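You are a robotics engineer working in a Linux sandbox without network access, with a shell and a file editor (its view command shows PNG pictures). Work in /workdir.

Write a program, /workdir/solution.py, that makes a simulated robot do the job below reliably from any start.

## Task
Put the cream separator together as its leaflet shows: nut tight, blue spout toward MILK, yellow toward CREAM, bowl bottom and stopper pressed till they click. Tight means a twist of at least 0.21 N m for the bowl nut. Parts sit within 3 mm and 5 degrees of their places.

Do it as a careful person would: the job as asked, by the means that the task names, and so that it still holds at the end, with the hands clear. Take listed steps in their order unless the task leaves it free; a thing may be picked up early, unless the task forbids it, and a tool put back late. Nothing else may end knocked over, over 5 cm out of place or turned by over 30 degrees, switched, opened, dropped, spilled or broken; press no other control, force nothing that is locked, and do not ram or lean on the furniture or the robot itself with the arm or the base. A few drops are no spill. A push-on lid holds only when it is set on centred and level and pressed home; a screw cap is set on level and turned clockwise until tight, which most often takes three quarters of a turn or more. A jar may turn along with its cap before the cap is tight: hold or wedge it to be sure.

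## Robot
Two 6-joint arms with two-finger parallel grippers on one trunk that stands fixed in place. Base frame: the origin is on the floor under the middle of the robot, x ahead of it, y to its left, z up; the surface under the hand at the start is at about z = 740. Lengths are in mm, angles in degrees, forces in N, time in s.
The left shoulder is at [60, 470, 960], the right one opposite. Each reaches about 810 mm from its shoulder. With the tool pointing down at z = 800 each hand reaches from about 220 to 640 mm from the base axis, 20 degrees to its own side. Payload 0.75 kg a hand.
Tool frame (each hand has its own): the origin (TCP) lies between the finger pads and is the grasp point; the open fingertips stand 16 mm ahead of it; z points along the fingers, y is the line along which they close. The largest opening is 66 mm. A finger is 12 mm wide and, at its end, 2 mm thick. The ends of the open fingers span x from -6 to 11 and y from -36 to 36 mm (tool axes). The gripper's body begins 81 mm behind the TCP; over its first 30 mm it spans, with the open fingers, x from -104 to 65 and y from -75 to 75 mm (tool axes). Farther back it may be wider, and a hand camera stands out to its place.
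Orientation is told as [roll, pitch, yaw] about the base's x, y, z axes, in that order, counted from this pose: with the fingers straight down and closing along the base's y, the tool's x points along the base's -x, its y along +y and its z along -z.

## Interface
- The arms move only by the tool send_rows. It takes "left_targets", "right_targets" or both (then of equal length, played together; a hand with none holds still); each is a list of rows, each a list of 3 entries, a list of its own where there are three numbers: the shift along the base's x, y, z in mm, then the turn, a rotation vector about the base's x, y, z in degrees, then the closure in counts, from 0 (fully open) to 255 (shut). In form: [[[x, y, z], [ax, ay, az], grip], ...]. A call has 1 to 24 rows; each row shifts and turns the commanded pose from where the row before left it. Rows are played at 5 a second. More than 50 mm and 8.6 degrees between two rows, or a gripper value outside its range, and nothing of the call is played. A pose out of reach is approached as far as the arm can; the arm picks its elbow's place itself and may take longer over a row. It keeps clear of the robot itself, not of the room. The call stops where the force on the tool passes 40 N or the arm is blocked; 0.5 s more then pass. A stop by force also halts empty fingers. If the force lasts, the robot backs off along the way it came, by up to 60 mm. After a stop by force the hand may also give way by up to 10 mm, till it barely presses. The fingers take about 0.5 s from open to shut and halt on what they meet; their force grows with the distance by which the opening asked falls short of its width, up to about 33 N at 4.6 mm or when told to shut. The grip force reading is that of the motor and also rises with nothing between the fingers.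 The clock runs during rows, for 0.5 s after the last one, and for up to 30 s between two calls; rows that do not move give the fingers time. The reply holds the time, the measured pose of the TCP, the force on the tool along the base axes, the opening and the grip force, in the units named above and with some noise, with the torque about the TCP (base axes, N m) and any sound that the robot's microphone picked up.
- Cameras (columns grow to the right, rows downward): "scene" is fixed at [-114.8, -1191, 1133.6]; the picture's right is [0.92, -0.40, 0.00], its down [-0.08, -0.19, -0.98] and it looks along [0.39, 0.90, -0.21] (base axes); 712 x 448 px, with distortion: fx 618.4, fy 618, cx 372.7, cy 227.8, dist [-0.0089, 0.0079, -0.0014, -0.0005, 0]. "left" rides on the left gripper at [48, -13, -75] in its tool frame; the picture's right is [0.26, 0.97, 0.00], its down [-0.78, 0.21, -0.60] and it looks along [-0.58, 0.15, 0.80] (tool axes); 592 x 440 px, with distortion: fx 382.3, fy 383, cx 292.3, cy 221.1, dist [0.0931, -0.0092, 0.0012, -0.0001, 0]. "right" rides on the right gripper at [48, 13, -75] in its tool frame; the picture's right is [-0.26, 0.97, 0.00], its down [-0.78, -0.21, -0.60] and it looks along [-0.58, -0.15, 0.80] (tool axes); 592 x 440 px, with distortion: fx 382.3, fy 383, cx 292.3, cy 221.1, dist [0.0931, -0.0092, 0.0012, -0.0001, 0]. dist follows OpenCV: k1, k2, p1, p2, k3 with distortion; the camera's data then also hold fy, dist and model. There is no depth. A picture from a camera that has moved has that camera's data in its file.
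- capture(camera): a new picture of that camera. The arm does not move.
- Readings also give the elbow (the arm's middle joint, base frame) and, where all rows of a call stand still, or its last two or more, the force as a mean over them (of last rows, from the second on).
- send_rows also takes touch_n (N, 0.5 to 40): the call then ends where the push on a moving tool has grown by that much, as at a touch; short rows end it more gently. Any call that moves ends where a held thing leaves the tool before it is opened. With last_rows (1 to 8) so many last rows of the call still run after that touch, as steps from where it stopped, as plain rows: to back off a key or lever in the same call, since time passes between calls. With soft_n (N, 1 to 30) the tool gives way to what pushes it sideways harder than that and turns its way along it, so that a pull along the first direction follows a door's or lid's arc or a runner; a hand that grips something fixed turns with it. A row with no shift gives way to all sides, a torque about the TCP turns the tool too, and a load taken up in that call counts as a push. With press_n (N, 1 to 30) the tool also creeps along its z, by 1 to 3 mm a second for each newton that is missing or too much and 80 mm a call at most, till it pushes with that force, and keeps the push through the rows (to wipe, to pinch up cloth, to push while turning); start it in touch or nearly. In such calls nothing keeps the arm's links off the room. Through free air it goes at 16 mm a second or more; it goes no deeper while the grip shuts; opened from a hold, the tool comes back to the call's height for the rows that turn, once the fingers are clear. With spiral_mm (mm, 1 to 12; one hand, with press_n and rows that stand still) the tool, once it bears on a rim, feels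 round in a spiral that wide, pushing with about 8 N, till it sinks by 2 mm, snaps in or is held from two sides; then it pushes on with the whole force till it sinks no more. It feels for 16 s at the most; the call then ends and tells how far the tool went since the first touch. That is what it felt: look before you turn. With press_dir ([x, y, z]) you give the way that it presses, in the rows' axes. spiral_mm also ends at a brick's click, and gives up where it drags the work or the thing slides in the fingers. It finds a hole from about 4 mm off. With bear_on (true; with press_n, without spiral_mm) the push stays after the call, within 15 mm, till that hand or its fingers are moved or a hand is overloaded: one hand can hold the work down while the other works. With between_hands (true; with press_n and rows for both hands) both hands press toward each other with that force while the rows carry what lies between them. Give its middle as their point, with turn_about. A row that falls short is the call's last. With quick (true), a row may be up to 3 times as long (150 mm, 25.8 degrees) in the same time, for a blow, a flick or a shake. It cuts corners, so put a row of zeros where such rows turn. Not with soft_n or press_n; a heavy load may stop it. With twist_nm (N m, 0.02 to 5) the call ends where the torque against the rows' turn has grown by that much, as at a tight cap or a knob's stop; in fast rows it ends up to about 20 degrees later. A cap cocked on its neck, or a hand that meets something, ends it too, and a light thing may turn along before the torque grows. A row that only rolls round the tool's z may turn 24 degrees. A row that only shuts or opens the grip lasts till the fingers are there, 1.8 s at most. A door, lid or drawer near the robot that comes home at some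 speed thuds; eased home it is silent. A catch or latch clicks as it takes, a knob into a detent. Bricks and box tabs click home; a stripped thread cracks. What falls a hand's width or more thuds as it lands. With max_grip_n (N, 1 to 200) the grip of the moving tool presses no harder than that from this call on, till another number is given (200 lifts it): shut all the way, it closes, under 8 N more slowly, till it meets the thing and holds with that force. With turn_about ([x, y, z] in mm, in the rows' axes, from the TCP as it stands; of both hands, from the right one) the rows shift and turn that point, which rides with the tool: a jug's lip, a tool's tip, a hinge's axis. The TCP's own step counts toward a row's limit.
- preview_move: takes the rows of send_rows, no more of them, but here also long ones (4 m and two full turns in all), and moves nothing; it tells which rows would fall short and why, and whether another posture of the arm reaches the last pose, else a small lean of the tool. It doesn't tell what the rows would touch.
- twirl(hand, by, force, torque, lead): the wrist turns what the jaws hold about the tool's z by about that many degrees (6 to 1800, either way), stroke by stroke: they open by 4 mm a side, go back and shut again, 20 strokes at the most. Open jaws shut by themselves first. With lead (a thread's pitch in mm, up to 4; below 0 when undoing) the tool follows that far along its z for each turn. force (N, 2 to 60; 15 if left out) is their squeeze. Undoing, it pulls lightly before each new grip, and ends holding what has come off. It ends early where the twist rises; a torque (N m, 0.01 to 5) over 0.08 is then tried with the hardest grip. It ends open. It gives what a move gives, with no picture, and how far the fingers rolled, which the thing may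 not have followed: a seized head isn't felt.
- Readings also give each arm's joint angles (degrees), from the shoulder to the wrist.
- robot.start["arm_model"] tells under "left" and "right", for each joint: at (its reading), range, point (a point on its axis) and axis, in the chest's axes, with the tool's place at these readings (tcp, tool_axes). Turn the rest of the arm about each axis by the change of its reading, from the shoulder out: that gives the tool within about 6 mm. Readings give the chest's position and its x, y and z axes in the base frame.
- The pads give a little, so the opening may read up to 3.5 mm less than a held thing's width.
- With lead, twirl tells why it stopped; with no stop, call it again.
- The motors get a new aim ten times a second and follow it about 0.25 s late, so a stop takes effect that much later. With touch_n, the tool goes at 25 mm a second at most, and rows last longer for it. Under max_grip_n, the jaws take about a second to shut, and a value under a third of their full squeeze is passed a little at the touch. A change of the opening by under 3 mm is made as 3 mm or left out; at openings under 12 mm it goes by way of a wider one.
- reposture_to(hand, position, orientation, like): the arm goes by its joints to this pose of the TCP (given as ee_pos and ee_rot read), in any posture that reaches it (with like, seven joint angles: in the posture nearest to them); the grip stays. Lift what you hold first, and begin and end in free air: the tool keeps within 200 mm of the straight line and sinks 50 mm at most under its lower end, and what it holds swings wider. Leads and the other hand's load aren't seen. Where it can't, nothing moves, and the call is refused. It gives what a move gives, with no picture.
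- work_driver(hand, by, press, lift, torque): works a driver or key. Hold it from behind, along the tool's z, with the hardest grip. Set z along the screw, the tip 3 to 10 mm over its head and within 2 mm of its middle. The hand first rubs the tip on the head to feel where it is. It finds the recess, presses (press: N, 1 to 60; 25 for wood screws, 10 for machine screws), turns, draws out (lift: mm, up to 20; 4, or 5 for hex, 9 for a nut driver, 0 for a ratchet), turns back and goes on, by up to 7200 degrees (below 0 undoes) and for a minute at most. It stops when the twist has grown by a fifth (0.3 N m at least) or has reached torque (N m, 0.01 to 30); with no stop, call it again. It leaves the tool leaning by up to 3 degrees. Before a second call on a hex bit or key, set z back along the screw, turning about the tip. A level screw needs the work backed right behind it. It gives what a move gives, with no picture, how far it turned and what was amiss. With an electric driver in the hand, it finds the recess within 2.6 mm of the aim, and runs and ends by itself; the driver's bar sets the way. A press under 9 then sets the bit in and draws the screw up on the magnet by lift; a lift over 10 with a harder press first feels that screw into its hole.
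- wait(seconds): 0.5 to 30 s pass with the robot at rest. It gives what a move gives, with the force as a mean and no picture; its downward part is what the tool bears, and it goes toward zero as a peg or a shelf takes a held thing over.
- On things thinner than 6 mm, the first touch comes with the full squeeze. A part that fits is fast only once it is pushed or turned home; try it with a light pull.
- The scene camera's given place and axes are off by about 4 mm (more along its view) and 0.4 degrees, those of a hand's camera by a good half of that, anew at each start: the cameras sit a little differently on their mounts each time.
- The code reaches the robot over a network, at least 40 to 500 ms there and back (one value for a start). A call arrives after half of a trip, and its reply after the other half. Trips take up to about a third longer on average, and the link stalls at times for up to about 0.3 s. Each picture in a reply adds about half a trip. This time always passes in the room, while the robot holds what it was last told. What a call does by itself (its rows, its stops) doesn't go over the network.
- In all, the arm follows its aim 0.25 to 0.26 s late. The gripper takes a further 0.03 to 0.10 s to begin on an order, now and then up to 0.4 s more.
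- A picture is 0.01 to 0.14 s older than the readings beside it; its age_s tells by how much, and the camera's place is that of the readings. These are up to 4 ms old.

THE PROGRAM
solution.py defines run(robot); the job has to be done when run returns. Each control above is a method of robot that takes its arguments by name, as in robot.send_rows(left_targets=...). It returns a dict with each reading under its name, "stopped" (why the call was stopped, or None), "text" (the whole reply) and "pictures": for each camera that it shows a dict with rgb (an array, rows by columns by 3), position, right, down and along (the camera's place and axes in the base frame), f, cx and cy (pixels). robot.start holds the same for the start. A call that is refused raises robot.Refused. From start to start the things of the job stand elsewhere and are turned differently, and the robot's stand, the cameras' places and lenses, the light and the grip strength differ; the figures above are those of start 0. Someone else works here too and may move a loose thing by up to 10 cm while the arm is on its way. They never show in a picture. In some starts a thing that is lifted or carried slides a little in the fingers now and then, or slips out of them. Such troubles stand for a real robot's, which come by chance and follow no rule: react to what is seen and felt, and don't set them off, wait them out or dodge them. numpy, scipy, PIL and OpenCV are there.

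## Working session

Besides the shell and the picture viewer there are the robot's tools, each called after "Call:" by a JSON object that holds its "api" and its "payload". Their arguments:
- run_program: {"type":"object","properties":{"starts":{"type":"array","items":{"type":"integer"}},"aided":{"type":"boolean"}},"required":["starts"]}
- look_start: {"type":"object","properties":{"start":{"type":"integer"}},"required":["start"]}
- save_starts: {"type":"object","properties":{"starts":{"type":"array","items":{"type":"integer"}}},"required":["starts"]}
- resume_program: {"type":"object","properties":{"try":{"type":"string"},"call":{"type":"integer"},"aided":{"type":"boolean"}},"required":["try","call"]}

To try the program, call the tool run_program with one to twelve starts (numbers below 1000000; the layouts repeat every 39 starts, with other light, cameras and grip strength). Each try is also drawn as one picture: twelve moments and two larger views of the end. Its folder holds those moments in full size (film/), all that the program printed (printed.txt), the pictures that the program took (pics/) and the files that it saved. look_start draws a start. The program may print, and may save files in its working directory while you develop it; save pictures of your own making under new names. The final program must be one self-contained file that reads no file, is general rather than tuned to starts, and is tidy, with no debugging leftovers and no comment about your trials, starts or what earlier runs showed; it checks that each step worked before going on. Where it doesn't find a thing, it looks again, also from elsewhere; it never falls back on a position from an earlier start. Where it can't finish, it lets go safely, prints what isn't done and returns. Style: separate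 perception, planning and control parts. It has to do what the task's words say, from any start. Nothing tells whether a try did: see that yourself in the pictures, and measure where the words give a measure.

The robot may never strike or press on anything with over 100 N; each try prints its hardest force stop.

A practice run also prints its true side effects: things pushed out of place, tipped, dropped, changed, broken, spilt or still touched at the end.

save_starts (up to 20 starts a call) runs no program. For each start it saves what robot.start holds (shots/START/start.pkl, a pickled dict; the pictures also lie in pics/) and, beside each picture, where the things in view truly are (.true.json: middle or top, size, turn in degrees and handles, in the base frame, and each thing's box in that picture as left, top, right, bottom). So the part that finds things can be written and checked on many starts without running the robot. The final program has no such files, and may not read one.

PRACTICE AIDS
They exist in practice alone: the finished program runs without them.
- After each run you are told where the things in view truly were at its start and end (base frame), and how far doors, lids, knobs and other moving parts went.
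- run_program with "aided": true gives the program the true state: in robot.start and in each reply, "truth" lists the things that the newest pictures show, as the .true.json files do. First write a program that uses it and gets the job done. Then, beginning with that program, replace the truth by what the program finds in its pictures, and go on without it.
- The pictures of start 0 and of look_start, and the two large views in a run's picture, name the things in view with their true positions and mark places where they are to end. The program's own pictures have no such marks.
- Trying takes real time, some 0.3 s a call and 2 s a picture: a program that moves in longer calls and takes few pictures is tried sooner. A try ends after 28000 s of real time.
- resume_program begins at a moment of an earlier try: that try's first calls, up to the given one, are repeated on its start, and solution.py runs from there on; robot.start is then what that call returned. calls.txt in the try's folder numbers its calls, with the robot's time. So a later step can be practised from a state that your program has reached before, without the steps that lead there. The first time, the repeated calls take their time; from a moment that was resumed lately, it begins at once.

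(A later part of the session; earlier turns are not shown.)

```bash
cd /workdir; cat src/30_planning.py src/35_job.py
```

```text
# ======================================================================================
# Planning: grips, views and routes
# ======================================================================================

@dataclass(frozen=True)
class Grip:
    """How a part is taken: by its wall at a radius, or (radius 0) across its axis.

    The fingertips go down to the height tip and the fingers' middle crosses the part at the height middle.
    The hand comes in with the opening wide, finds the part to measure width, and lets go with narrow.
    It may lean by the tilts, in degrees.
    """
    radius: float
    tip: float
    middle: float
    width: float
    wide: float
    narrow: float
    tilts: tuple = (0, 5, -5, 10, -10, 15, -15, 20, -20, 25, 30, 35, 40, 45)


GRIPS = {
    "bottom": Grip(0, 42, 54, 19.8, 44, 36),
    "ring": Grip(40.85, 1.2, 3.5, 5.1, 22, 13),
    "disc": Grip(0, 15, 19, 27, 48, 38),
    "hood": Grip(0, 55.5, 60.5, 36, 56, 48),
    "nut": Grip(0, 3.5, 8.5, 31.6, 52, 44),
    "blue": Grip(47.7, 59.4, 62.7, 3.8, 22, 10),
    "yellow": Grip(47.7, 47, 50.5, 3.8, 22, 12),
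    "chamber": Grip(0, 21, 30, 55.2, 66, 66),
    "float": Grip(0, 12, 18, 11.8, 32, 20),
    "can": Grip(0, 18.5, 24, 22, 35, 30, (0, 5, -5, 10, -10, 15)),
    "stopper": Grip(0, 4.5, KNOB, 18.4, 34, 30, (40, 45, 50, 55, 60, 65, 70, 80, 90, 100, 110, 120)),
}
SPARE_GRIPS = {
    "can": [Grip(63.65, 60, 70, 2.5, 24, 14)],
    "stopper": [Grip(0, 4.5, middle, 8, wide, 20, (55, 65, 75, 90, 105, 115, 125))
                for middle, wide in ((54, 24), (34, 24), (44, 33))],
}

TURNS = np.arange(0, 360, 10) * DEG
APPROACH = 60.0


@dataclass(eq=False)
class Hold:
    """The hand's pose on a part."""
    cost: float
    hand: np.ndarray
    grip: Grip


@cache
def holds(kind):
    ways = [(grip, tilt * DEG) for grip in [GRIPS[kind], *SPARE_GRIPS.get(kind, ())] for tilt in grip.tilts]
    if kind == "stopper":
        return [Hold(abs(tilt - 50 * DEG) / (30 * DEG) if grip is GRIPS[kind] else 2 + abs(tilt - 90 * DEG) / (30 * DEG),
                     shift(z=grip.middle) @ pointing_down(0, tilt) @ turn(2, roll) @ shift(z=grip.tip), grip)
                for grip, tilt in ways for roll in (0, np.pi)]
    found = []
    for grip, tilt in ways:
        depth = (grip.middle - grip.tip - 3.0 * abs(np.sin(tilt))) / np.cos(tilt)
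        for side in (1, -1) if grip.radius else (0,):
            hand = shift(0, side * grip.radius, grip.middle) @ pointing_down(0, tilt) @ shift(z=depth)
            cost = abs(tilt) / (25 * DEG) + (tilt / (20 * DEG)) ** 2 + 6 * (grip is not GRIPS[kind])
            for angle in TURNS if SHAPES[kind].blocks else [0]:
                from_nozzle = abs(wrap(angle + side * np.pi / 2)) if SHAPES[kind].blocks else 0
                found.append(Hold(cost + min(from_nozzle / (35 * DEG), 1) ** 2, turn(2, angle) @ hand, grip))
    return found


def hold_turns(kind, at):
    """The turns about a part's axis that leave a hold the same hold, and bring the hand from above."""
    if SHAPES[kind].blocks:
        return np.eye(4)[None]
    return turn(2, TURNS if at[2, 2] > 0.5 else heading(at[2, :2]) + np.pi + steps(25, 5) * DEG)


@cache
def hand_points(opening):
    """Points over the fingers, the camera and the gripper's body, and the room that each needs about it."""
    levels = np.array([0, 0.04, 0.08, 0.13, 0.2, 0.3, 0.4, 0.55, 0.7, 0.85, 1, 1.25])[:, None, None]
    fingers = np.concatenate([tip + (root - tip) * levels for tip, root in finger_corners(opening)])
    fingers = np.concatenate([fingers, (fingers + np.roll(fingers, 1, axis=1)) / 2]).reshape(-1, 3)
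    rail = twist_grid([-27, -5, 17], np.linspace(-69, 69, 8), [-94, -116])[:, :3]
    housing = twist_grid(np.linspace(-101, -45, 4), [-17, 0, 17], [-114, -132, -148])[:, :3]
    camera = twist_grid([35, 50], [-14, 0, 14], -99)[:, :3]
    wrist = twist_grid(z=[-145, -168, -192, -216])[:, :3]
    groups = fingers, rail, housing, camera, wrist
    return np.vstack(groups), np.repeat([0.0, 8, 8, 14, 44], [len(group) for group in groups])


@cache
def part_points(kind):
    shape = SHAPES[kind]
    points = [circle_points(r, z, int(8 + r / 3)) for r, z in shape.outline[:-1]]
    points += [twist_grid(np.linspace(*block[:2], 4), block[2:4], block[4:6])[:, :3] for block in shape.blocks]
    return np.vstack(points)


def resting(kind, at):
    """The pose in which a part rests on the table when it is set down from this one."""
    if kind != "stopper":
        return pose(np.r_[at[:2, 3], TABLE], aimed(at, UP))
    if at[2, 3] < TABLE + 20 and abs(at[2, 2]) < 0.2:
        return at
    return pose(np.r_[at[:2, 3], TABLE + 10.5], aimed(at, unit(at[:3, 2] * [1, 1, 0] + [1e-6, 0, 0])))


def strain(model, q):
    """The cost of postures: high near a joint's end and with the forearm rolled, infinite out of reach."""
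    room = model.room(q) / DEG
    cost = np.maximum(1 - room / 22, 0) ** 2 * 3 + np.nan_to_num(q[..., 3] / (75 * DEG)) ** 2
    return np.where(room > 4, cost + np.nan_to_num(q[..., 5] / (200 * DEG)) ** 2, np.inf)


def cheapest(costs, extra):
    """The index and total of the least cost, where extra(index) is worked out only while it can matter."""
    best, least = None, np.inf
    for index in np.argsort(costs):
        if costs[index] >= least:
            break
        total = costs[index] + extra(index)
        if total < least:
            best, least = index, total
    return best, least


def squeeze(gap, least, ample):
    """The cost of passing something by this gap."""
    return np.inf if gap < least else 3 * max(1 - (gap - least) / (ample - least), 0) ** 2


def closely(gap):
    """What a gap counts as where the fingers are meant to come close."""
    return np.minimum(5.5 + 4 * gap, gap + 8)


@dataclass(eq=False)
class Goal:
    """Where a part is to go, from how far above it comes down, and by how much it is turned clockwise there."""
    pose: np.ndarray
    above: float
    sweep: float = 0.0


@dataclass
class Carry:
    """One arm's way to take a part to a goal: the hand's poses on the part as it lies and as it ends."""
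    cost: float
    side: str
    grip: Grip
    pick: np.ndarray
    place: np.ndarray


class Planner:
    """Plans among a set of things. A load is a held part's kind and its pose in the hand frame."""

    def __init__(self, cameras, things):
        self.cameras = cameras
        self.things = list(things)
        self.ends = {}

    def changed(self, without=(), added=()):
        return Planner(self.cameras, [thing for thing in self.things if thing not in without] + list(added))

    def gaps(self, side, q, opening, load=None, close=()):
        """For each posture, the least distance of arm and load from anything. The close things may come nearer."""
        model = self.cameras[side].model
        points, needs = hand_points(round(opening))
        if load is not None:
            carried = apply(load[1], part_points(load[0]))
            points, needs = np.vstack([points, carried]), np.r_[needs, np.zeros(len(carried))]
        forearm = apply(model.frames(q)[3], twist_grid(z=-np.arange(40, 280, 40))[:, :3])
        points = np.concatenate([apply(model.hand_pose(q), points), forearm], axis=1)
        needs = np.r_[needs, np.full(forearm.shape[1], 40.0)]
        x, y, z = np.moveaxis(points, -1, 0)
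        gaps = np.minimum(closely(z - TABLE) if close else z - TABLE, np.maximum(x - 175, z - 836))
        gaps = np.minimum(gaps, np.maximum(np.hypot(x - model.shoulder[0], np.abs(y) - abs(model.shoulder[1])) - 95,
                                           z - 1010))
        for thing in self.things:
            middle = apply(thing.pose, np.array([0, 0, thing.shape.height / 2]))
            reach = np.hypot(thing.shape.radius, thing.shape.height / 2) + 40 + needs
            near = ((points - middle) ** 2).sum(axis=-1) < reach ** 2
            if near.any():
                distance = thing.shape.distance(apply(inverse(thing.pose), points[near]))
                gaps[near] = np.minimum(gaps[near], closely(distance) if thing in close else distance)
        return (gaps - needs).min(axis=1)

    def _best_turn(self, side, part, hands, costs, moves, opening, close):
        """The cheapest of these poses of the hand on a part, where the hand also makes the moves from it."""
        model = self.cameras[side].model
        q = model.joints(np.stack([move(part @ hands) for move in moves], axis=1))
        smooth = np.abs(np.diff(q, axis=1)).max(axis=(1, 2)) < 60 * DEG
        costs = np.where(smooth, costs + strain(model, q).max(axis=1), np.inf)
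        index, cost = cheapest(costs, lambda k: squeeze(self.gaps(side, q[k], opening, close=close).min(), 4, 9))
        return (None if index is None else hands[index]), cost

    def _skewed(self, stopper, grip):
        """Turns of a hold on a lying stopper's stem, and their costs: the closing fingers swing it square to them."""
        middle = shift(*apply(stopper.pose, grip.middle * UP))
        turns, costs = [], []
        for skew in steps(45, 15) * DEG:
            swung = middle @ turn(2, skew * np.array([0.5, 1])) @ inverse(middle) @ stopper.pose
            points = apply(swung, part_points("stopper"))
            if not skew or all(other.shape.distance(apply(inverse(other.pose), points)).min() > 3
                               for other in self.things if other is not stopper):
                turns.append(inverse(stopper.pose) @ swung[1] @ hold_turns("stopper", stopper.pose))
                costs.append(np.full(len(turns[-1]), abs(skew) / (30 * DEG)))
        return np.concatenate(turns), np.concatenate(costs)

    def pick(self, side, thing, hold):
        turns, costs = hold_turns(thing.kind, thing.pose), 0
        if thing.kind == "stopper" and hold.grip.wide > 3.5 * hold.grip.width:
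            turns, costs = self._skewed(thing, hold.grip)
        moves = [lambda hand: shift(z=20) @ hand] + [lambda hand, back=back: hand @ shift(z=-back)
                                                     for back in (0, 15, 35, APPROACH)]
        close = [thing] + [other for other in self.things if other.kind == "rest" and thing.kind == "ring"
                           or other.placed and thing.place[2] > TABLE + 40]
        return self._best_turn(side, thing.pose, turns @ hold.hand, costs, moves, hold.grip.wide, close)

    def place(self, side, kind, goal, hold):
        moves = [lambda hand, up=up: shift(z=up * goal.above) @ hand for up in (1, 0.6, 0.3, 0)]
        turned = goal.pose @ turn(2, -goal.sweep / 2) @ inverse(goal.pose)
        moves += [lambda hand: turned @ hand @ shift(z=-20), lambda hand: turned @ turned @ hand @ shift(z=-45)]
        moves += [lambda hand: turned @ turned @ hand] if goal.sweep else []
        close = [thing for thing in self.things if thing.placed] + [Thing(kind, goal.pose, None)]
        return self._best_turn(side, goal.pose, hold_turns(kind, goal.pose) @ hold.hand, 0, moves, hold.grip.narrow, close)

    def carry(self, thing, goal, sides=HANDS):
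        """The best way for one arm to take the thing to the goal, or None."""
        options = list(itertools.product(sides, holds(thing.kind)))
        rest = self.changed(without=[thing])
        if thing not in self.things:
            self.things.append(thing)
        plan = {thing: lambda side, hold: self.pick(side, thing, hold),
                goal: lambda side, hold: rest.place(side, thing.kind, goal, hold)}
        carries = {}

        def extra(index):
            side, hold = options[index]
            for end in sorted(plan, key=lambda end: (end, side, hold) not in self.ends):
                if (end, side, hold) not in self.ends:
                    self.ends[end, side, hold] = plan[end](side, hold)
                if self.ends[end, side, hold][0] is None:
                    return np.inf
            (pick, pick_cost), (place, place_cost) = (self.ends[end, side, hold] for end in plan)
            carries[index] = Carry(hold.cost + pick_cost + place_cost, side, hold.grip, pick, place)
            return pick_cost + place_cost

        return carries.get(cheapest([hold.cost for _, hold in options], extra)[0])

    def pick_cost(self, thing):
        """The cost of the best way to take the thing at all."""
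        options = list(itertools.product(HANDS, holds(thing.kind)))
        return cheapest([hold.cost for _, hold in options], lambda k: self.pick(options[k][0], thing, options[k][1])[1])[1]

    def free_spots(self, thing, area):
        """Poses in which the thing could be set down within the area's outline, well clear of all else."""
        x, y = (np.arange(low, high, 30.0) for low, high in zip(area.min(axis=(0, 1)), area.max(axis=(0, 1))))
        places = [np.r_[p, TABLE] for p in itertools.product(x, y) if cv2.pointPolygonTest(area, p, False) > 0]
        lying = resting(thing.kind, thing.pose)
        centred = shift(*-apply(lying, thing.shape.height / 2 * UP)[:2], -TABLE) @ lying
        turns = TURNS[::3] if thing.shape.blocks or thing.kind == "stopper" else np.zeros(1)
        spots = (np.array([pose(place) for place in places])[:, None] @ turn(2, turns) @ centred).reshape(-1, 4, 4)
        points, room = apply(spots, part_points(thing.kind)), np.full(len(spots), np.inf)
        for other in self.things:
            if other is not thing:
                room = np.minimum(room, other.shape.distance(apply(inverse(other.pose), points)).min(axis=1))
        return spots[room > 22], room[room > 22]

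    def _ease(self, side, kind, poses):
        """A quick guess, with nothing in the way, at the cost of taking hold of a part at each of these poses."""
        model = self.cameras[side].model
        hands = np.array([hold.hand for hold in holds(kind)])
        costs = np.array([hold.cost for hold in holds(kind)])
        if kind == "stopper":
            poses = poses @ turn(2, np.arctan2(poses[:, 2, 1], poses[:, 2, 0]) + np.pi)
        elif SHAPES[kind].blocks:
            hands, costs = hands[::7], costs[::7]
        else:
            hands, costs = (turn(2, TURNS[::3])[:, None] @ hands).reshape(-1, 4, 4), np.tile(costs, len(TURNS[::3]))
        return (strain(model, model.joints(poses[:, None] @ hands @ shift(z=-APPROACH))) + costs).min(axis=1)

    def relay(self, thing, goal, area, later):
        """The best spot to set a thing down, from where it can go to the goal by the later planner.

        Returns the cost of both ways, the spot and the carry to it; or None.
        """
        spots, room = self.changed(added=later.things).free_spots(thing, area)
        ease = {side: self._ease(side, thing.kind, spots) for side in HANDS}
        first = {side: self._ease(side, thing.kind, thing.pose[None])[0] for side in HANDS}
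        second = {side: self._ease(side, thing.kind, goal.pose[None])[0] if thing.kind != "stopper" else 0
                  for side in HANDS}
        guess = (np.min([ease[side] + first[side] for side in HANDS], axis=0)
                 + np.min([ease[side] + second[side] for side in HANDS], axis=0)
                 + 2 * np.maximum(1 - room / 90, 0) + np.linalg.norm(spots[:, :3, 3] - thing.place, axis=1) / 600)
        later, found = later.changed(without=[thing]), []
        for attempt in range(14):
            index = guess.argmin()
            if not np.isfinite(guess[index]) or (found and attempt > 3):
                break
            spot, moved = Goal(spots[index], 35), Thing(thing.kind, spots[index], None)
            guess += 2.5 * np.exp(-(np.linalg.norm((spots - spot.pose)[:, :3] * [40, 40, 40, 1], axis=(1, 2)) / 70) ** 2)
            onward = later.carry(moved, goal)
            later.things.remove(moved)
            there = onward and self.carry(thing, spot)
            if there:
                found.append((there.cost + onward.cost, spot, there))
        return min(found, key=lambda option: option[0], default=None)

    def refuge(self, side, held, in_hand, grip, area):
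        """A spot where a held thing can be set down as it is held, and the hand's pose on it there."""
        hold = Hold(0, inverse(in_hand), grip)
        spots, room = self.free_spots(held, area)
        places = {}

        def extra(index):
            places[index], cost = self.place(side, held.kind, Goal(spots[index], 35), hold)
            return cost

        index, _ = cheapest(np.linalg.norm(spots[:, :3, 3] - held.place, axis=1) / 100 - np.minimum(room, 60) / 20, extra)
        if index is None:
            raise Trouble("there is no spot to set the part down")
        return Goal(spots[index], 35), places[index]

    def stroke(self, nut):
        """The side, the hand's pose on the nut and the clockwise sweep from it of the best stroke for screwing."""
        options = []
        for side, hold in itertools.product(HANDS, holds("nut")):
            model, hands = self.cameras[side].model, turn(2, -np.r_[TURNS, TURNS]) @ hold.hand
            q = model.joints(nut.pose @ hands)
            costs = np.maximum(strain(model, q), strain(model, model.joints(nut.pose @ hands @ shift(z=-45))))
            costs[1:] += np.where(np.abs(np.diff(q, axis=0)).max(axis=1) < 25 * DEG, 0, np.inf)
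            options += [(hold.cost + costs[k:k + count + 1].max() + 20 / count, side, hands[k], TURNS[count],
                         q[k:k + count + 1:2]) for k in range(len(TURNS)) for count in (18, 14, 10, 6)]
        close = [thing for thing in self.things if thing.placed]
        index, _ = cheapest([option[0] for option in options], lambda k: squeeze(
            self.gaps(options[k][1], options[k][4], GRIPS["nut"].narrow, close=close).min(), 4, 9))
        if index is None:
            raise Trouble("no arm can turn the nut")
        return options[index][1:4]

    def poke(self, top, yaws=TURNS):
        """The side and the pose in which the shut fingers' lowest edge presses on a point from above."""
        options = []
        for side, tilt in itertools.product(HANDS, np.arange(0, 45, 5) * DEG):
            model = self.cameras[side].model
            hands = pose(top) @ pointing_down(yaws, tilt) @ shift(x=-4.0 * (tilt > 0))
            q = model.joints(np.stack([hands, shift(z=35) @ hands], axis=1))
            options += zip(strain(model, q).max(axis=1) + (tilt / (15 * DEG)) ** 2, [side] * len(q), hands, q)
        close = [thing for thing in self.things if thing.placed]
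        index, _ = cheapest([option[0] for option in options],
                            lambda k: squeeze(self.gaps(options[k][1], options[k][3], 0, close=close).min(), 2, 7))
        if index is None:
            raise Trouble("no arm can press there")
        return options[index][1:3]

    def route(self, side, start, end, opening, load=None):
        """Postures that lead from start to end clear of everything: the shortest way through a net of postures."""
        model, ends = self.cameras[side].model, np.array([start, end])
        hands, tight = model.hand_pose(ends), self.gaps(side, ends, opening, load)

        def margins(q):
            away = np.linalg.norm(model.hand_pose(q)[:, None, :3, 3] - hands[:, :3, 3], axis=2)
            return self.gaps(side, q, opening, load) - np.minimum((tight + 0.25 * away - 2).min(axis=1), 24)

        scatter = np.random.default_rng(0)
        vias = np.vstack([
            [self._raised(model, hand, lift, tuck) for hand in hands for lift in (30, 70, 130) for tuck in (1, 0.8)],
            start + (end - start) * scatter.uniform(-0.1, 1.1, (250, 1))
            + scatter.normal([0, -10, -5, 0, 0, 0], [10, 20, 20, 5, 20, 5], (250, 6)) * DEG])
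        vias = vias[model.room(vias) > 4 * DEG]
        nodes = np.vstack([ends, vias[margins(vias) > 0]])
        ways = (nodes[:, None] - nodes) * [3, 3, 2, 1, 1, 0.7]
        costs, checked = np.linalg.norm(ways, axis=2) + 0.2, set()
        while len(checked) < 1500:
            onward, path = dijkstra(costs, indices=1, return_predecessors=True)[1], [0]
            while path[-1] != 1 and onward[0] >= 0:
                path.append(onward[path[-1]])
            legs = [leg for leg in zip(path, path[1:]) if leg not in checked]
            if not legs:
                break
            for a, b in legs:
                q = np.linspace(nodes[a], nodes[b], int(np.abs(ways[a, b]).max() / (4 * DEG)) + 2)
                costs[a, b] = costs[b, a] = costs[a, b] + 4 * squeeze(margins(q).min(), -10, 0)
                checked |= {(a, b), (b, a)}
        if legs or path[-1] != 1:
            raise Trouble(f"the {side} arm has no clear way")
        return nodes[path[1:]]

    @staticmethod
    def _raised(model, hand, lift, tuck):
        """The posture with the hand raised, and drawn in as far as asked or needed."""
        wrist = apply(hand, np.array([0, 0, -model.tool - FINGERTIPS[2, 3]])) - model.shoulder
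        height = wrist[2] + lift
        out = np.hypot(*wrist[:2])
        farthest = np.sqrt(max(max(np.linalg.norm(wrist), 575) ** 2 - height ** 2, 0))
        scale = min(max(tuck, min(270 / out, 1)), farthest / out)
        return model.joints(shift(*(wrist[:2] * (scale - 1)), height - wrist[2]) @ hand)

    def view(self, postures, point, distance, shun=(), side_on=UP):
        """The side and posture for a good look at a point, from the arms' postures; not from near the shunned places."""
        options = []
        for side, start in postures.items():
            camera = self.cameras[side]
            lens = camera.mount[:3, 3]
            ray = unit([-10, 0, 0] - lens)
            facing = inverse(aimed(np.eye(4), -ray))
            slants = np.array([np.eye(4)] + [turn(2, a) @ turn(1, s * DEG) for a in TURNS[::4] for s in (15, 30, 50)])
            frames = (pose(point) @ slants @ shift(z=distance))[:, None] @ turn(2, TURNS[::2])
            frames = frames.reshape(-1, 4, 4)
            q = camera.model.joints(frames @ facing @ pose(-lens))
            costs = strain(camera.model, q) + 12 * (1 - frames[:, :3, 2] @ side_on) + 0.3 * np.abs(q - start).sum(axis=1)
            for place in shun:
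                costs += 3 * np.exp(-((frames[:, :3, 3] - place) ** 2).sum(axis=1) / 90 ** 2)
            options += [(cost, side, posture, frame[:3, 3]) for cost, posture, frame in zip(costs, q, frames)
                        if np.isfinite(cost)]
        patch = point + np.vstack([circle_points(25, 0, 8), np.zeros(3)])

        def extra(index):
            _, side, q, eye = options[index]
            hidden = np.zeros(len(patch), bool)
            for thing in self.things:
                local = inverse(thing.pose)
                if 20 < np.linalg.norm((thing.place - point)[:2]) < 200:
                    hidden |= thing.shape.hides(apply(local, patch), apply(local, eye))
            return 5 * hidden.mean() + squeeze(self.gaps(side, q[None], 66)[0], 15, 30)

        index, _ = cheapest([option[0] for option in options], extra)
        return None if index is None else options[index][1:3]


# ======================================================================================
# Planning: the leaflet's steps
# ======================================================================================

@dataclass(frozen=True)
class Step:
    """A part, the kind that it fits onto, and the heights of its foot above the table.

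    It begins to fit closely at entry and is home at seat. It falls the last drop, or is screwed down the last thread.
    With play, it can stand off the middle of its seat.
    """
    name: str
    kind: str
    onto: str
    seat: float
    entry: float
    drop: float = 0.0
    thread: float = 0.0
    clicks: bool = False
    play: bool = False


STEPS = (
    Step("bowl bottom", "bottom", "base", 69, 83, clicks=True),
    Step("rubber ring", "ring", "bottom", 77, 89, drop=10.5),
    Step("first steel disc", "disc", "bottom", 90, 133),
    Step("second steel disc", "disc", "bottom", 98, 133),
    Step("third steel disc", "disc", "bottom", 106, 133),
    Step("brass disc", "disc", "bottom", 114, 133),
    Step("bowl hood", "hood", "bottom", 82, 90),
    Step("bowl nut", "nut", "bottom", 147, 161, thread=10.4),
    Step("blue spout", "blue", "base", 58, 67, play=True),
    Step("yellow spout", "yellow", "blue", 116, 123, play=True),
    Step("float chamber", "chamber", "yellow", 162, 169, play=True),
    Step("float", "float", "chamber", 175, 201, play=True),
    Step("milk can", "can", "chamber", 188, 201, play=True),
    Step("stopper", "stopper", "can", 203, 218, clicks=True),
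)


def seat_of(step, base, milk):
    """The pose of a step's part at home on the base, whose label points to MILK along the heading milk."""
    return pose(base.place + step.seat * UP, turn(2, milk + np.pi * (step.kind == "yellow")))


def goal_of(step, base, milk):
    """Where the hand has to bring a step's part."""
    top = max([base.shape.height] + [other.seat + SHAPES[other.kind].height for other in STEPS[:STEPS.index(step)]])
    short = step.drop + step.thread
    return Goal(shift(z=short) @ seat_of(step, base, milk), top + 14 - step.seat - short, 60 * DEG * bool(step.thread))


def is_down(thing, seat):
    """Whether a part rests level at the height of its seat. The slim stopper's height shows only roughly."""
    off = thing.place - seat[:3, 3]
    return (np.hypot(*off[:2]) < 4.5 and abs(off[2]) < (7 if thing.kind == "stopper" else 2)
            and lean(thing.pose) < 3.5 * DEG)


def misfit(thing, seat):
    """How far a part stands off the middle, or its nozzle off its way, as a share of what is allowed."""
    off = difference(thing.pose, seat)
    return max(np.hypot(*off[:2]) / 3, abs(off[5]) / (5 * DEG) * bool(thing.shape.blocks))
```

```bash
cd /workdir; cat src/50_control.py
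```

```text
# ======================================================================================
# Control: one arm
# ======================================================================================

class Stopped(Trouble):
    """The robot ended a move early."""


class Link:
    """The line to the robot; keeps the newest readings."""

    def __init__(self, robot):
        self.robot = robot
        self.readings = robot.start
        self.heard = []

    @property
    def clicked(self):
        return any("click" in sound or "snap" in sound for sound in self.heard)

    def call(self, control, **arguments):
        try:
            reply = getattr(self.robot, control)(**arguments)
        except self.robot.Refused as refusal:
            raise Trouble(f"the robot refused {control}: {refusal}") from refusal
        if "time_s" in reply:
            self.readings = reply
        if reply.get("heard"):
            self.heard.append(str(reply["heard"]))
        return reply


class Arm:
    """Moves one hand to true poses.

    A joint sags under the arm's weight, and it only starts once its command leads it by its friction band. The
    arm keeps count of each joint's command, adds sag and band to it, and learns from where the joints come to rest.
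    """

    SAG = np.array([0.73, 0.4, 0.2]) * DEG
    BAND = np.array([0.11, 0.2, 0.45, 0.18, 0.24, 0.12]) * DEG
    STICKING = np.array([0.1, 0.15, 0.13, 0.15, 0.15, 0.15]) * DEG
    STILL = np.array([0.025, 0.03, 0.04, 0.07, 0.06, 0.15]) * DEG
    STIFFNESS = np.array([60.0, 350, 260, 80, 75, 20])
    FULL_OPENING = 66.0

    def __init__(self, link, side):
        start = link.robot.start
        self.link, self.side = link, side
        self.model = ArmModel(start["arm_model"][side], np.array(start["chest position"]))
        self.grip = 0
        self.q = self._read_joints()
        self.bias = np.zeros(6)
        self.trust = np.zeros(6)
        self.sent = self.q + self._rest(self.q)

    def reading(self, name):
        return self.link.readings[f"{self.side}_{name}"]

    def read_pose(self):
        rotation = Rotation.from_euler("xyz", self.reading("ee_rot"), degrees=True).as_matrix()
        return pose(self.reading("ee_pos"), rotation) @ pointing_down()

    def _read_joints(self):
        return self.model.read_joints(self.read_pose())

    @property
    def pose(self):
        return self.model.hand_pose(self.q)

    @property
    def opening(self):
        return self.reading("opening")

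    @property
    def force(self):
        return np.array(self.reading("ft_force"))

    @property
    def twist(self):
        """The torque against turning clockwise about the fingers' direction."""
        return -np.array(self.reading("wrist_torque")) @ self.read_pose()[:3, 2]

    def refresh(self):
        self.q = self._read_joints()

    def _rest(self, q):
        """The command's lead that just holds the joints where they are."""
        lead = self.bias.copy()
        lead[self.model.SAGGING] -= self.SAG * self.model.loads(q)
        return lead

    def _band(self, q):
        return self.BAND + np.eye(6)[1] * 0.5 * DEG * abs(self.model.loads(q)[0])

    @property
    def slack(self):
        """The part of the command's lead that friction and contacts take up."""
        return wrap(self.sent - self.q - self._rest(self.q))

    def _rows(self, commands):
        """Rows that take the command from where it stands through these joint angles."""
        tools = self.model.read_pose(np.vstack([self.sent, commands]))
        rows = []
        for before, after in zip(tools, tools[1:]):
            step = difference(after, before) / [1, 1, 1, DEG, DEG, DEG]
            count = int(max(np.linalg.norm(step[:3]) / 48, np.linalg.norm(step[3:]) / 8.3)) + 1
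            rows += [[(step[:3] / count).tolist(), (step[3:] / count).tolist(), self.grip]] * count
        return rows

    def command(self, commands, **options):
        """Plays joint commands as they are."""
        rows = self._rows(commands)
        for first in range(0, len(rows), 24):
            reply = self.link.call("send_rows", **{self.side + "_targets": rows[first:first + 24]}, **options)
            stop = reply["stopped"] or next((str(reply[key]) for key in reply if "out of reach" in key), None)
            if stop:
                self.lose_count()
                raise Stopped(f"the {self.side} arm: {stop}")
        self.refresh()
        self.sent = commands[-1]

    def lose_count(self):
        """After a stop, or a move that the robot made by itself, the command's place is not known."""
        self.refresh()
        self.bias, self.trust = np.zeros(6), np.zeros(6)
        self.sent = self.q + self._rest(self.q)

    def follow(self, path, free=True, **options):
        """Runs through joint angles. With free, nothing but friction is taken to hold the joints back."""
        if np.isnan(path).any():
            raise Trouble(f"the {self.side} arm can't reach there")
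        self.refresh()
        slack, mark = self.slack, self.q.copy()
        way, since, commands = np.zeros(6), self.q.copy(), []
        for q in path:
            moves = np.abs(q - mark) > self.STILL
            new_way = np.where(moves, np.sign(q - mark), way)
            since = np.where(new_way != way, mark, since)
            way, mark = new_way, np.where(moves, q, mark)
            band, long = self._band(mark), np.clip(np.abs(mark - since) / (3 * DEG), 0, 1)
            pushing = way * np.clip(way * slack, band * (0.8 + 0.2 * long), band + self.STICKING * (1 - long))
            slack = np.where(moves, pushing, slack)
            commands.append(mark + self._rest(mark) + slack)
        self.command(np.array(commands), **options)
        if free:
            sliding = way * (self.q - since) > 0.25 * DEG
            self.trust = np.where(sliding, np.minimum(self.trust + 1, 3), self.trust)
            self.bias += sliding * (self.slack - way * self._band(self.q)) / np.maximum(self.trust, 1)

    @staticmethod
    def _shares(count):
        """Shares of a way in even steps that shorten at the end."""
        steps = np.r_[np.ones(count - 1), 0.65, 0.35] if count > 1 else np.ones(1)
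        return np.cumsum(steps) / steps.sum()

    def line(self, goal, step=25.0, free=True):
        """A straight move of the hand."""
        self.refresh()
        start = self.pose
        way = difference(goal, start)
        count = int(max(np.linalg.norm(way[:3]) / step, np.linalg.norm(way[3:]) / (5 * DEG))) + 1
        path = self.model.joints(np.array([nudged(start, way * s) for s in self._shares(count)]))
        self.follow(path, free)

    def settle(self, goal, point=(0, 0, 0), across=0.8, up=1.0):
        """A straight move, repeated until a point of the hand frame is within the tolerances of its goal."""
        point = np.asarray(point, float)
        for done in range(5):
            self.line(goal)
            miss = (apply(self.pose, point) - apply(goal, point)) / (1 + 0.15 * done)
            askew = np.linalg.norm(difference(self.pose, goal)[3:])
            if np.hypot(*miss[:2]) < across and abs(miss[2]) < up and askew < 0.8 * DEG:
                break

    def push(self, force, point):
        """Leans with this force on a point of the hand frame: each joint's command leads by what that takes."""
        self.refresh()
        torques = self.model.jacobian(self.q, apply(self.pose, point))[:3].T @ force / 1000
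        lead = torques / self.STIFFNESS
        self.command([self.q + self._rest(self.q) + lead + np.clip(lead, -self._band(self.q), self._band(self.q))])

    def relax(self):
        self.push(np.zeros(3), np.zeros(3))

    def swing(self, postures):
        """A move through postures, straight in joint space from each to the next."""
        self.refresh()
        path, last = [], self.q
        for q in postures:
            way = difference(self.model.read_pose(q), self.model.read_pose(last))
            count = int(max(np.linalg.norm(way[:3]) / 32, np.linalg.norm(way[3:]) / (6.5 * DEG),
                            np.abs(q - last).max() / (7 * DEG))) + 1
            path += [last + (q - last) * s for s in self._shares(count)]
            last = q
        self.follow(path)

    def set_opening(self, opening):
        self.refresh()
        self.grip = int(np.clip(round(255 * (1 - opening / self.FULL_OPENING)), 0, 255))
        self.command(np.array([self.sent]))
```

```bash
cd /workdir; sed -n 1,330p src/60_skills.py
```

```text
# ======================================================================================
# Control: moving about and looking
# ======================================================================================

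class Explorer:
    """Both arms with their cameras, and what they know of the table. One arm works at a time."""

    SURVEY = {"right": ((330, -520), (570, -500), (570, -290), (330, -310), (330, -100), (570, -90)),
              "left": ((330, 260), (600, 300), (540, 170), (570, 0), (330, 50))}

    def __init__(self, robot):
        self.link = Link(robot)
        self.arms = {side: Arm(self.link, side) for side in HANDS}
        self.cameras = {side: Camera(arm.model, robot.start["pictures"][side], arm.read_pose())
                        for side, arm in self.arms.items()}
        self.scene = Scene(list(self.cameras.values()))
        self.side = "left"
        self.load = None

    @property
    def arm(self):
        return self.arms[self.side]

    @property
    def planner(self):
        return Planner(self.cameras, self.scene.things + self.scene.fixtures)

    def travel(self, q):
        arm = self.arm
        arm.refresh()
        if np.isnan(q).any():
            raise Trouble(f"the {self.side} arm can't reach there")
        arm.swing(self.planner.route(self.side, arm.q, q, arm.opening, self.load))

    def go_to(self, hand):
        self.travel(self.arm.model.joints(hand))

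    def park(self):
        shoulder = self.arm.model.shoulder
        outwards = 15 * DEG * np.sign(shoulder[1])
        self.go_to(pose(shoulder + [250, 250 * outwards, 10], pointing_down(outwards)))

    def use(self, side):
        """Takes the other arm out of the way first."""
        if side != self.side:
            self.park()
            self.side = side

    def picture(self):
        data = self.link.call("capture", camera=self.side)["pictures"][self.side]
        return Picture.read(self.cameras[self.side], data, self.arm.opening)

    def look(self):
        picture = self.picture()
        self.scene.update(picture)
        return picture

    def go_see(self, point, distance, sides=HANDS, shun=(), side_on=UP):
        """Takes a camera to where it shows the point; False if there is no such place."""
        postures = {side: self.arms[side].q for side in sides}
        view = self.planner.view(postures, point, distance, shun, side_on)
        if view is not None:
            self.use(view[0])
            self.travel(view[1])
        return view is not None

    def survey(self):
        """Looks over the table, which also calibrates cameras and arms. Returns the pictures."""
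        self.scene.fixtures = [Thing("leaflet", shift(600, y, TABLE), None) for y in (-430, 0, 430)]
        pictures = []
        for side, spots in self.SURVEY.items():
            own = [self.picture() for spot in spots if self.go_see(np.r_[spot, TABLE], 310, [side])]
            self.cameras[side].find_mount(own)
            pictures += own
        self.scene.survey(pictures)
        return pictures

    def search(self, kinds, views):
        """Looks from place after place until no thing of these kinds is missing. Returns the pictures."""
        pictures = []
        for done in range(views):
            if not set(kinds) & set(self.scene.missing()):
                break
            spot = self.scene.likeliest_spot()
            note("search", missing=self.scene.missing(), spot=spot)
            if self.go_see(spot, (270, 220)[done % 2], shun=[picture.eye[:3, 3] for picture in pictures]):
                pictures.append(self.look())
                note("searched", missing=self.scene.missing(), draw=(pictures[-1], [(t.shape, t.pose) for t in self.scene.things if t.shown_in(pictures[-1])]))
            self.scene.rule_out(spot)
        return pictures


# ======================================================================================
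# Control: taking, lowering and letting go
# ======================================================================================

class Handler(Explorer):
    """Handles parts. The load is the held part's kind and its pose in the hand frame."""

    def __init__(self, robot):
        super().__init__(robot)
        self.grip = None
        self.clear_height = 0.0

    @property
    def load_pose(self):
        return self.arm.pose @ self.load[1]

    @property
    def foot(self):
        return self.load[1][:3, 3]

    @property
    def height(self):
        return self.load_pose[2, 3] - TABLE

    def hand_for(self, at):
        return at @ inverse(self.load[1])

    def _set_load(self, load):
        self.load, self.scene.in_hand = load, load and load[0]

    def _feels_load(self):
        return -4 < self.arm.opening - self.grip.width < 2.5 and self.arm.opening > 0.25 * self.grip.width

    def take(self, thing, carry):
        self.use(carry.side)
        arm = self.arm
        self.go_to(thing.pose @ carry.pick @ shift(z=-APPROACH))
        thing = self._sight_before_grip(thing)
        arm.set_opening(carry.grip.wide)
        arm.line(thing.pose @ carry.pick @ shift(z=-24))
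        thing = self._sight_before_grip(thing, sure=True)
        goal = thing.pose @ carry.pick
        for back in (12, 5):
            arm.line(goal @ shift(z=-back))
        arm.settle(goal, across=1.3)
        note("at grip", miss=difference(arm.pose, goal))
        self.scene.remove(thing)
        self.grip = carry.grip
        self._set_load((thing.kind, inverse(arm.pose) @ thing.pose))
        under = [other.place[2] + other.shape.height - 11 for other in self.scene.things
                 if other.placed and np.linalg.norm((other.place - thing.place)[:2]) < 60]
        self.clear_height = max([thing.place[2], *under]) + 25 - TABLE
        arm.set_opening(0)
        note("closed", miss=difference(arm.pose, goal), opening=arm.opening, width=carry.grip.width, f=arm.force)
        if not self._feels_load():
            raise Trouble(f"the fingers closed to {arm.opening:.1f} mm")
        self._set_load((thing.kind, inverse(carry.place) if thing.kind == "stopper" else inverse(arm.pose) @ thing.pose))
        self.lift_clear()
        self.inspect()

    def _sight_before_grip(self, thing, sure=False):
        picture = self.look()
        note("before grip", there=thing in self.scene.things, fresh=thing.shown_in(picture), s=thing.sightings[-1].support, share=thing.sightings[-1].share, off=axis_difference(thing.sightings[-1].pose, thing.pose), votes=thing.votes.max(), draw=(picture, [(thing.shape, thing.pose)]))
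        if thing.shown_in(picture):
            return self.scene.renew(thing)
        if not sure or thing not in self.scene.things:
            self.scene.remove(thing)
            self.scene.suspect(thing.place)
            raise Trouble("the part isn't where it was")
        return thing

    def inspect(self):
        """Finds how the load lies in the hand, and refines the scene with the same picture. False if it isn't seen."""
        picture, (kind, in_hand) = self.picture(), self.load
        if not self._feels_load():
            raise Trouble("the part has left the fingers")
        seen = find_held(picture, Thing(kind, self.arm.model.hand_pose(picture.q) @ in_hand, None))
        if seen:
            self._set_load((kind, seen.in_hand))
            self.scene.update(picture, [Thing(kind, seen.pose, None)])
        return bool(seen)

    def sink(self, at, step=8.0):
        """Lowers the load to a pose, or until something bears it. Returns how far above that it stays."""
        tries = 0
        while tries < 2 and (above := self.load_pose[2, 3] - at[2, 3]) > 0.7:
            self.arm.line(self.hand_for(shift(z=max(above - step, 0) - 1) @ at), step=4, free=False)
            note("in", miss=difference(self.load_pose, at), f=self.arm.force)
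            tries = tries + 1 if above - (self.load_pose[2, 3] - at[2, 3]) < 1 else 0
        return self.load_pose[2, 3] - at[2, 3]

    def lift_clear(self):
        """Draws the load straight up, off what it stood on."""
        at, way = self.load_pose, self.clear_height - self.height
        for z in np.linspace(0, way, int(way // 27) + 2)[1:] if way > 3 else ():
            self.arm.line(self.hand_for(shift(z=z) @ at), step=9, free=False)

    def let_go(self):
        arm = self.arm
        arm.relax()
        arm.set_opening(self.grip.narrow)
        self._set_load(None)
        self.back_off()

    def back_off(self):
        arm = self.arm
        hand = arm.pose
        for back in (8, 20, 45):
            arm.line(hand @ shift(z=-back))
        arm.set_opening(arm.FULL_OPENING)

    def set_down(self, spot, place):
        """Sets the load on the table, with the hand about at the pose place on it."""
        kind, hand = self.load[0], spot.pose @ place

        def aim():
            return spot.pose if SHAPES[kind].blocks else aimed(pose(spot.pose[:3, 3], hand @ self.load[1]), spot.pose[:3, 2])

        self.go_to(self.hand_for(shift(z=spot.above) @ aim()))
        self.clear_height = self.height
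        self.inspect()
        self.arm.line(self.hand_for(shift(z=14) @ aim()))
        self.arm.line(self.hand_for(shift(z=5) @ aim()))
        if self.sink(aim()) > 4:
            raise Trouble("something lies where the part was to be set down")
        thing = Thing.on_table(kind, self.load_pose)
        thing.pose = aimed(self.load_pose, thing.pose[:3, 2])
        self.let_go()
        self.scene.things.append(thing)
        if not thing.shown_in(self.look()):
            self.scene.remove(thing)
            self.scene.suspect(thing.place)

    def press(self, point, forces, lowest=-np.inf):
        """Pushes a point of the hand frame down harder and harder until it clicks; False if it doesn't."""
        arm = self.arm
        self.link.heard.clear()
        for force in forces:
            arm.push(-force * UP, point)
            note("push", F=force, z=apply(arm.pose, point)[2] - TABLE, f=arm.force)
            if self.link.clicked or arm.force[2] > 33 or apply(arm.pose, point)[2] < lowest:
                break
        arm.relax()
        return self.link.clicked


# ======================================================================================
# Control: the assembly
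# ======================================================================================

class Assembler(Handler):
    """Works through the leaflet's steps."""

    PITCH = 1.8
    TIGHT = 0.21
    PUSHES = (8, 14, 19, 23, 27, 31, 35, 39)

    def __init__(self, robot):
        super().__init__(robot)
        self.base = self.milk = self.area = None
        self.topmost = None
        self.has_clicked = False
        self.attempt = 0

    # ---------------------------------------------------------------- finding out

    def prepare(self):
        pictures = self.survey()
        pictures += self.search(["base"], 8)
        if not self.scene.all_of("base"):
            raise Trouble("the separator's base isn't to be seen")
        self.base = self.scene.all_of("base")[0]
        self.base.placed = True
        self.scene.fixtures = [find_leaflet(self.base, pictures)]
        pictures += self.search(KINDS, 14)
        self.scene.fixtures += [Thing("rest", pose(np.r_[ring.place[:2], TABLE]), None)
                                for ring in self.scene.all_of("ring")]
        self.area = self.scene.outline()
        for around in np.array([180, 140, 220, 90, 270, 0]) * DEG:
            self.milk = milk_heading(self.base, pictures)
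            if self.milk is not None:
                return
            if self.go_see(self.base.place + 25 * UP, 210, side_on=unit(np.array([np.cos(around), np.sin(around), 0.9]))):
                pictures.append(self.look())
        raise Trouble("the label on the base can't be read")

    def candidates(self, step):
        """The loose things that would do for a step."""
        loose = self.scene.loose(step.kind)
        if step.kind != "disc" or not loose:
            return loose
        if "disc" in self.scene.missing():
            brass = [disc for disc in loose if disc.paleness < 0.35]
        else:
            brass = [min(loose, key=lambda disc: disc.paleness)]
        return [disc for disc in loose if (disc in brass) == ("brass" in step.name)]

    def on_stack(self, kind):
        return [thing for thing in self.scene.all_of(kind) if thing.placed][-1]

    def seat(self, step, give=0.0):
        """The pose of a step's part at home on the part that it fits onto, and by give nearer the base's axis."""
        off = (self.on_stack(step.onto).place - self.base.place)[:2]
        return shift(*unit(off) * max(np.linalg.norm(off) - give, 0)) @ seat_of(step, self.base, self.milk)

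    # ---------------------------------------------------------------- fetching

    def fetch(self, step):
        """Takes a step's part so that it can go to its seat, if need be by way of a spot on the table."""
        goal = goal_of(step, self.base, self.milk)
        for hop in range(4):
            self.search([step.kind], 14)
            planner, things = self.planner, self.candidates(step)
            if not things:
                raise Trouble("the part isn't to be seen")
            carry, thing = min(((planner.carry(thing, goal), thing) for thing in things),
                               key=lambda option: option[0].cost if option[0] else np.inf)
            direct = carry.cost if carry else np.inf
            relay = direct > 3.5 + 2 * hop and planner.relay(thing, goal, self.area, planner)
            note("plan", direct=direct, relay=relay and relay[0], side=carry and carry.side, tilt=carry and np.arccos(-carry.place[2, 2]) / DEG)
            if relay and relay[0] + 2 < direct:
                self.move(thing, *relay[1:])
            elif carry:
                self.take(thing, carry)
                return goal, carry
            else:
                break
        raise Trouble("no arm can bring the part to its place")

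    def move(self, thing, spot, carry):
        note("move", kind=thing.kind, start=thing.place, to=spot.pose[:3, 3], side=carry.side, cost=carry.cost)
        self.take(thing, carry)
        self.set_down(spot, carry.place)

    def planner_before(self, step):
        """A planner for the table as it will be when a step is due."""
```

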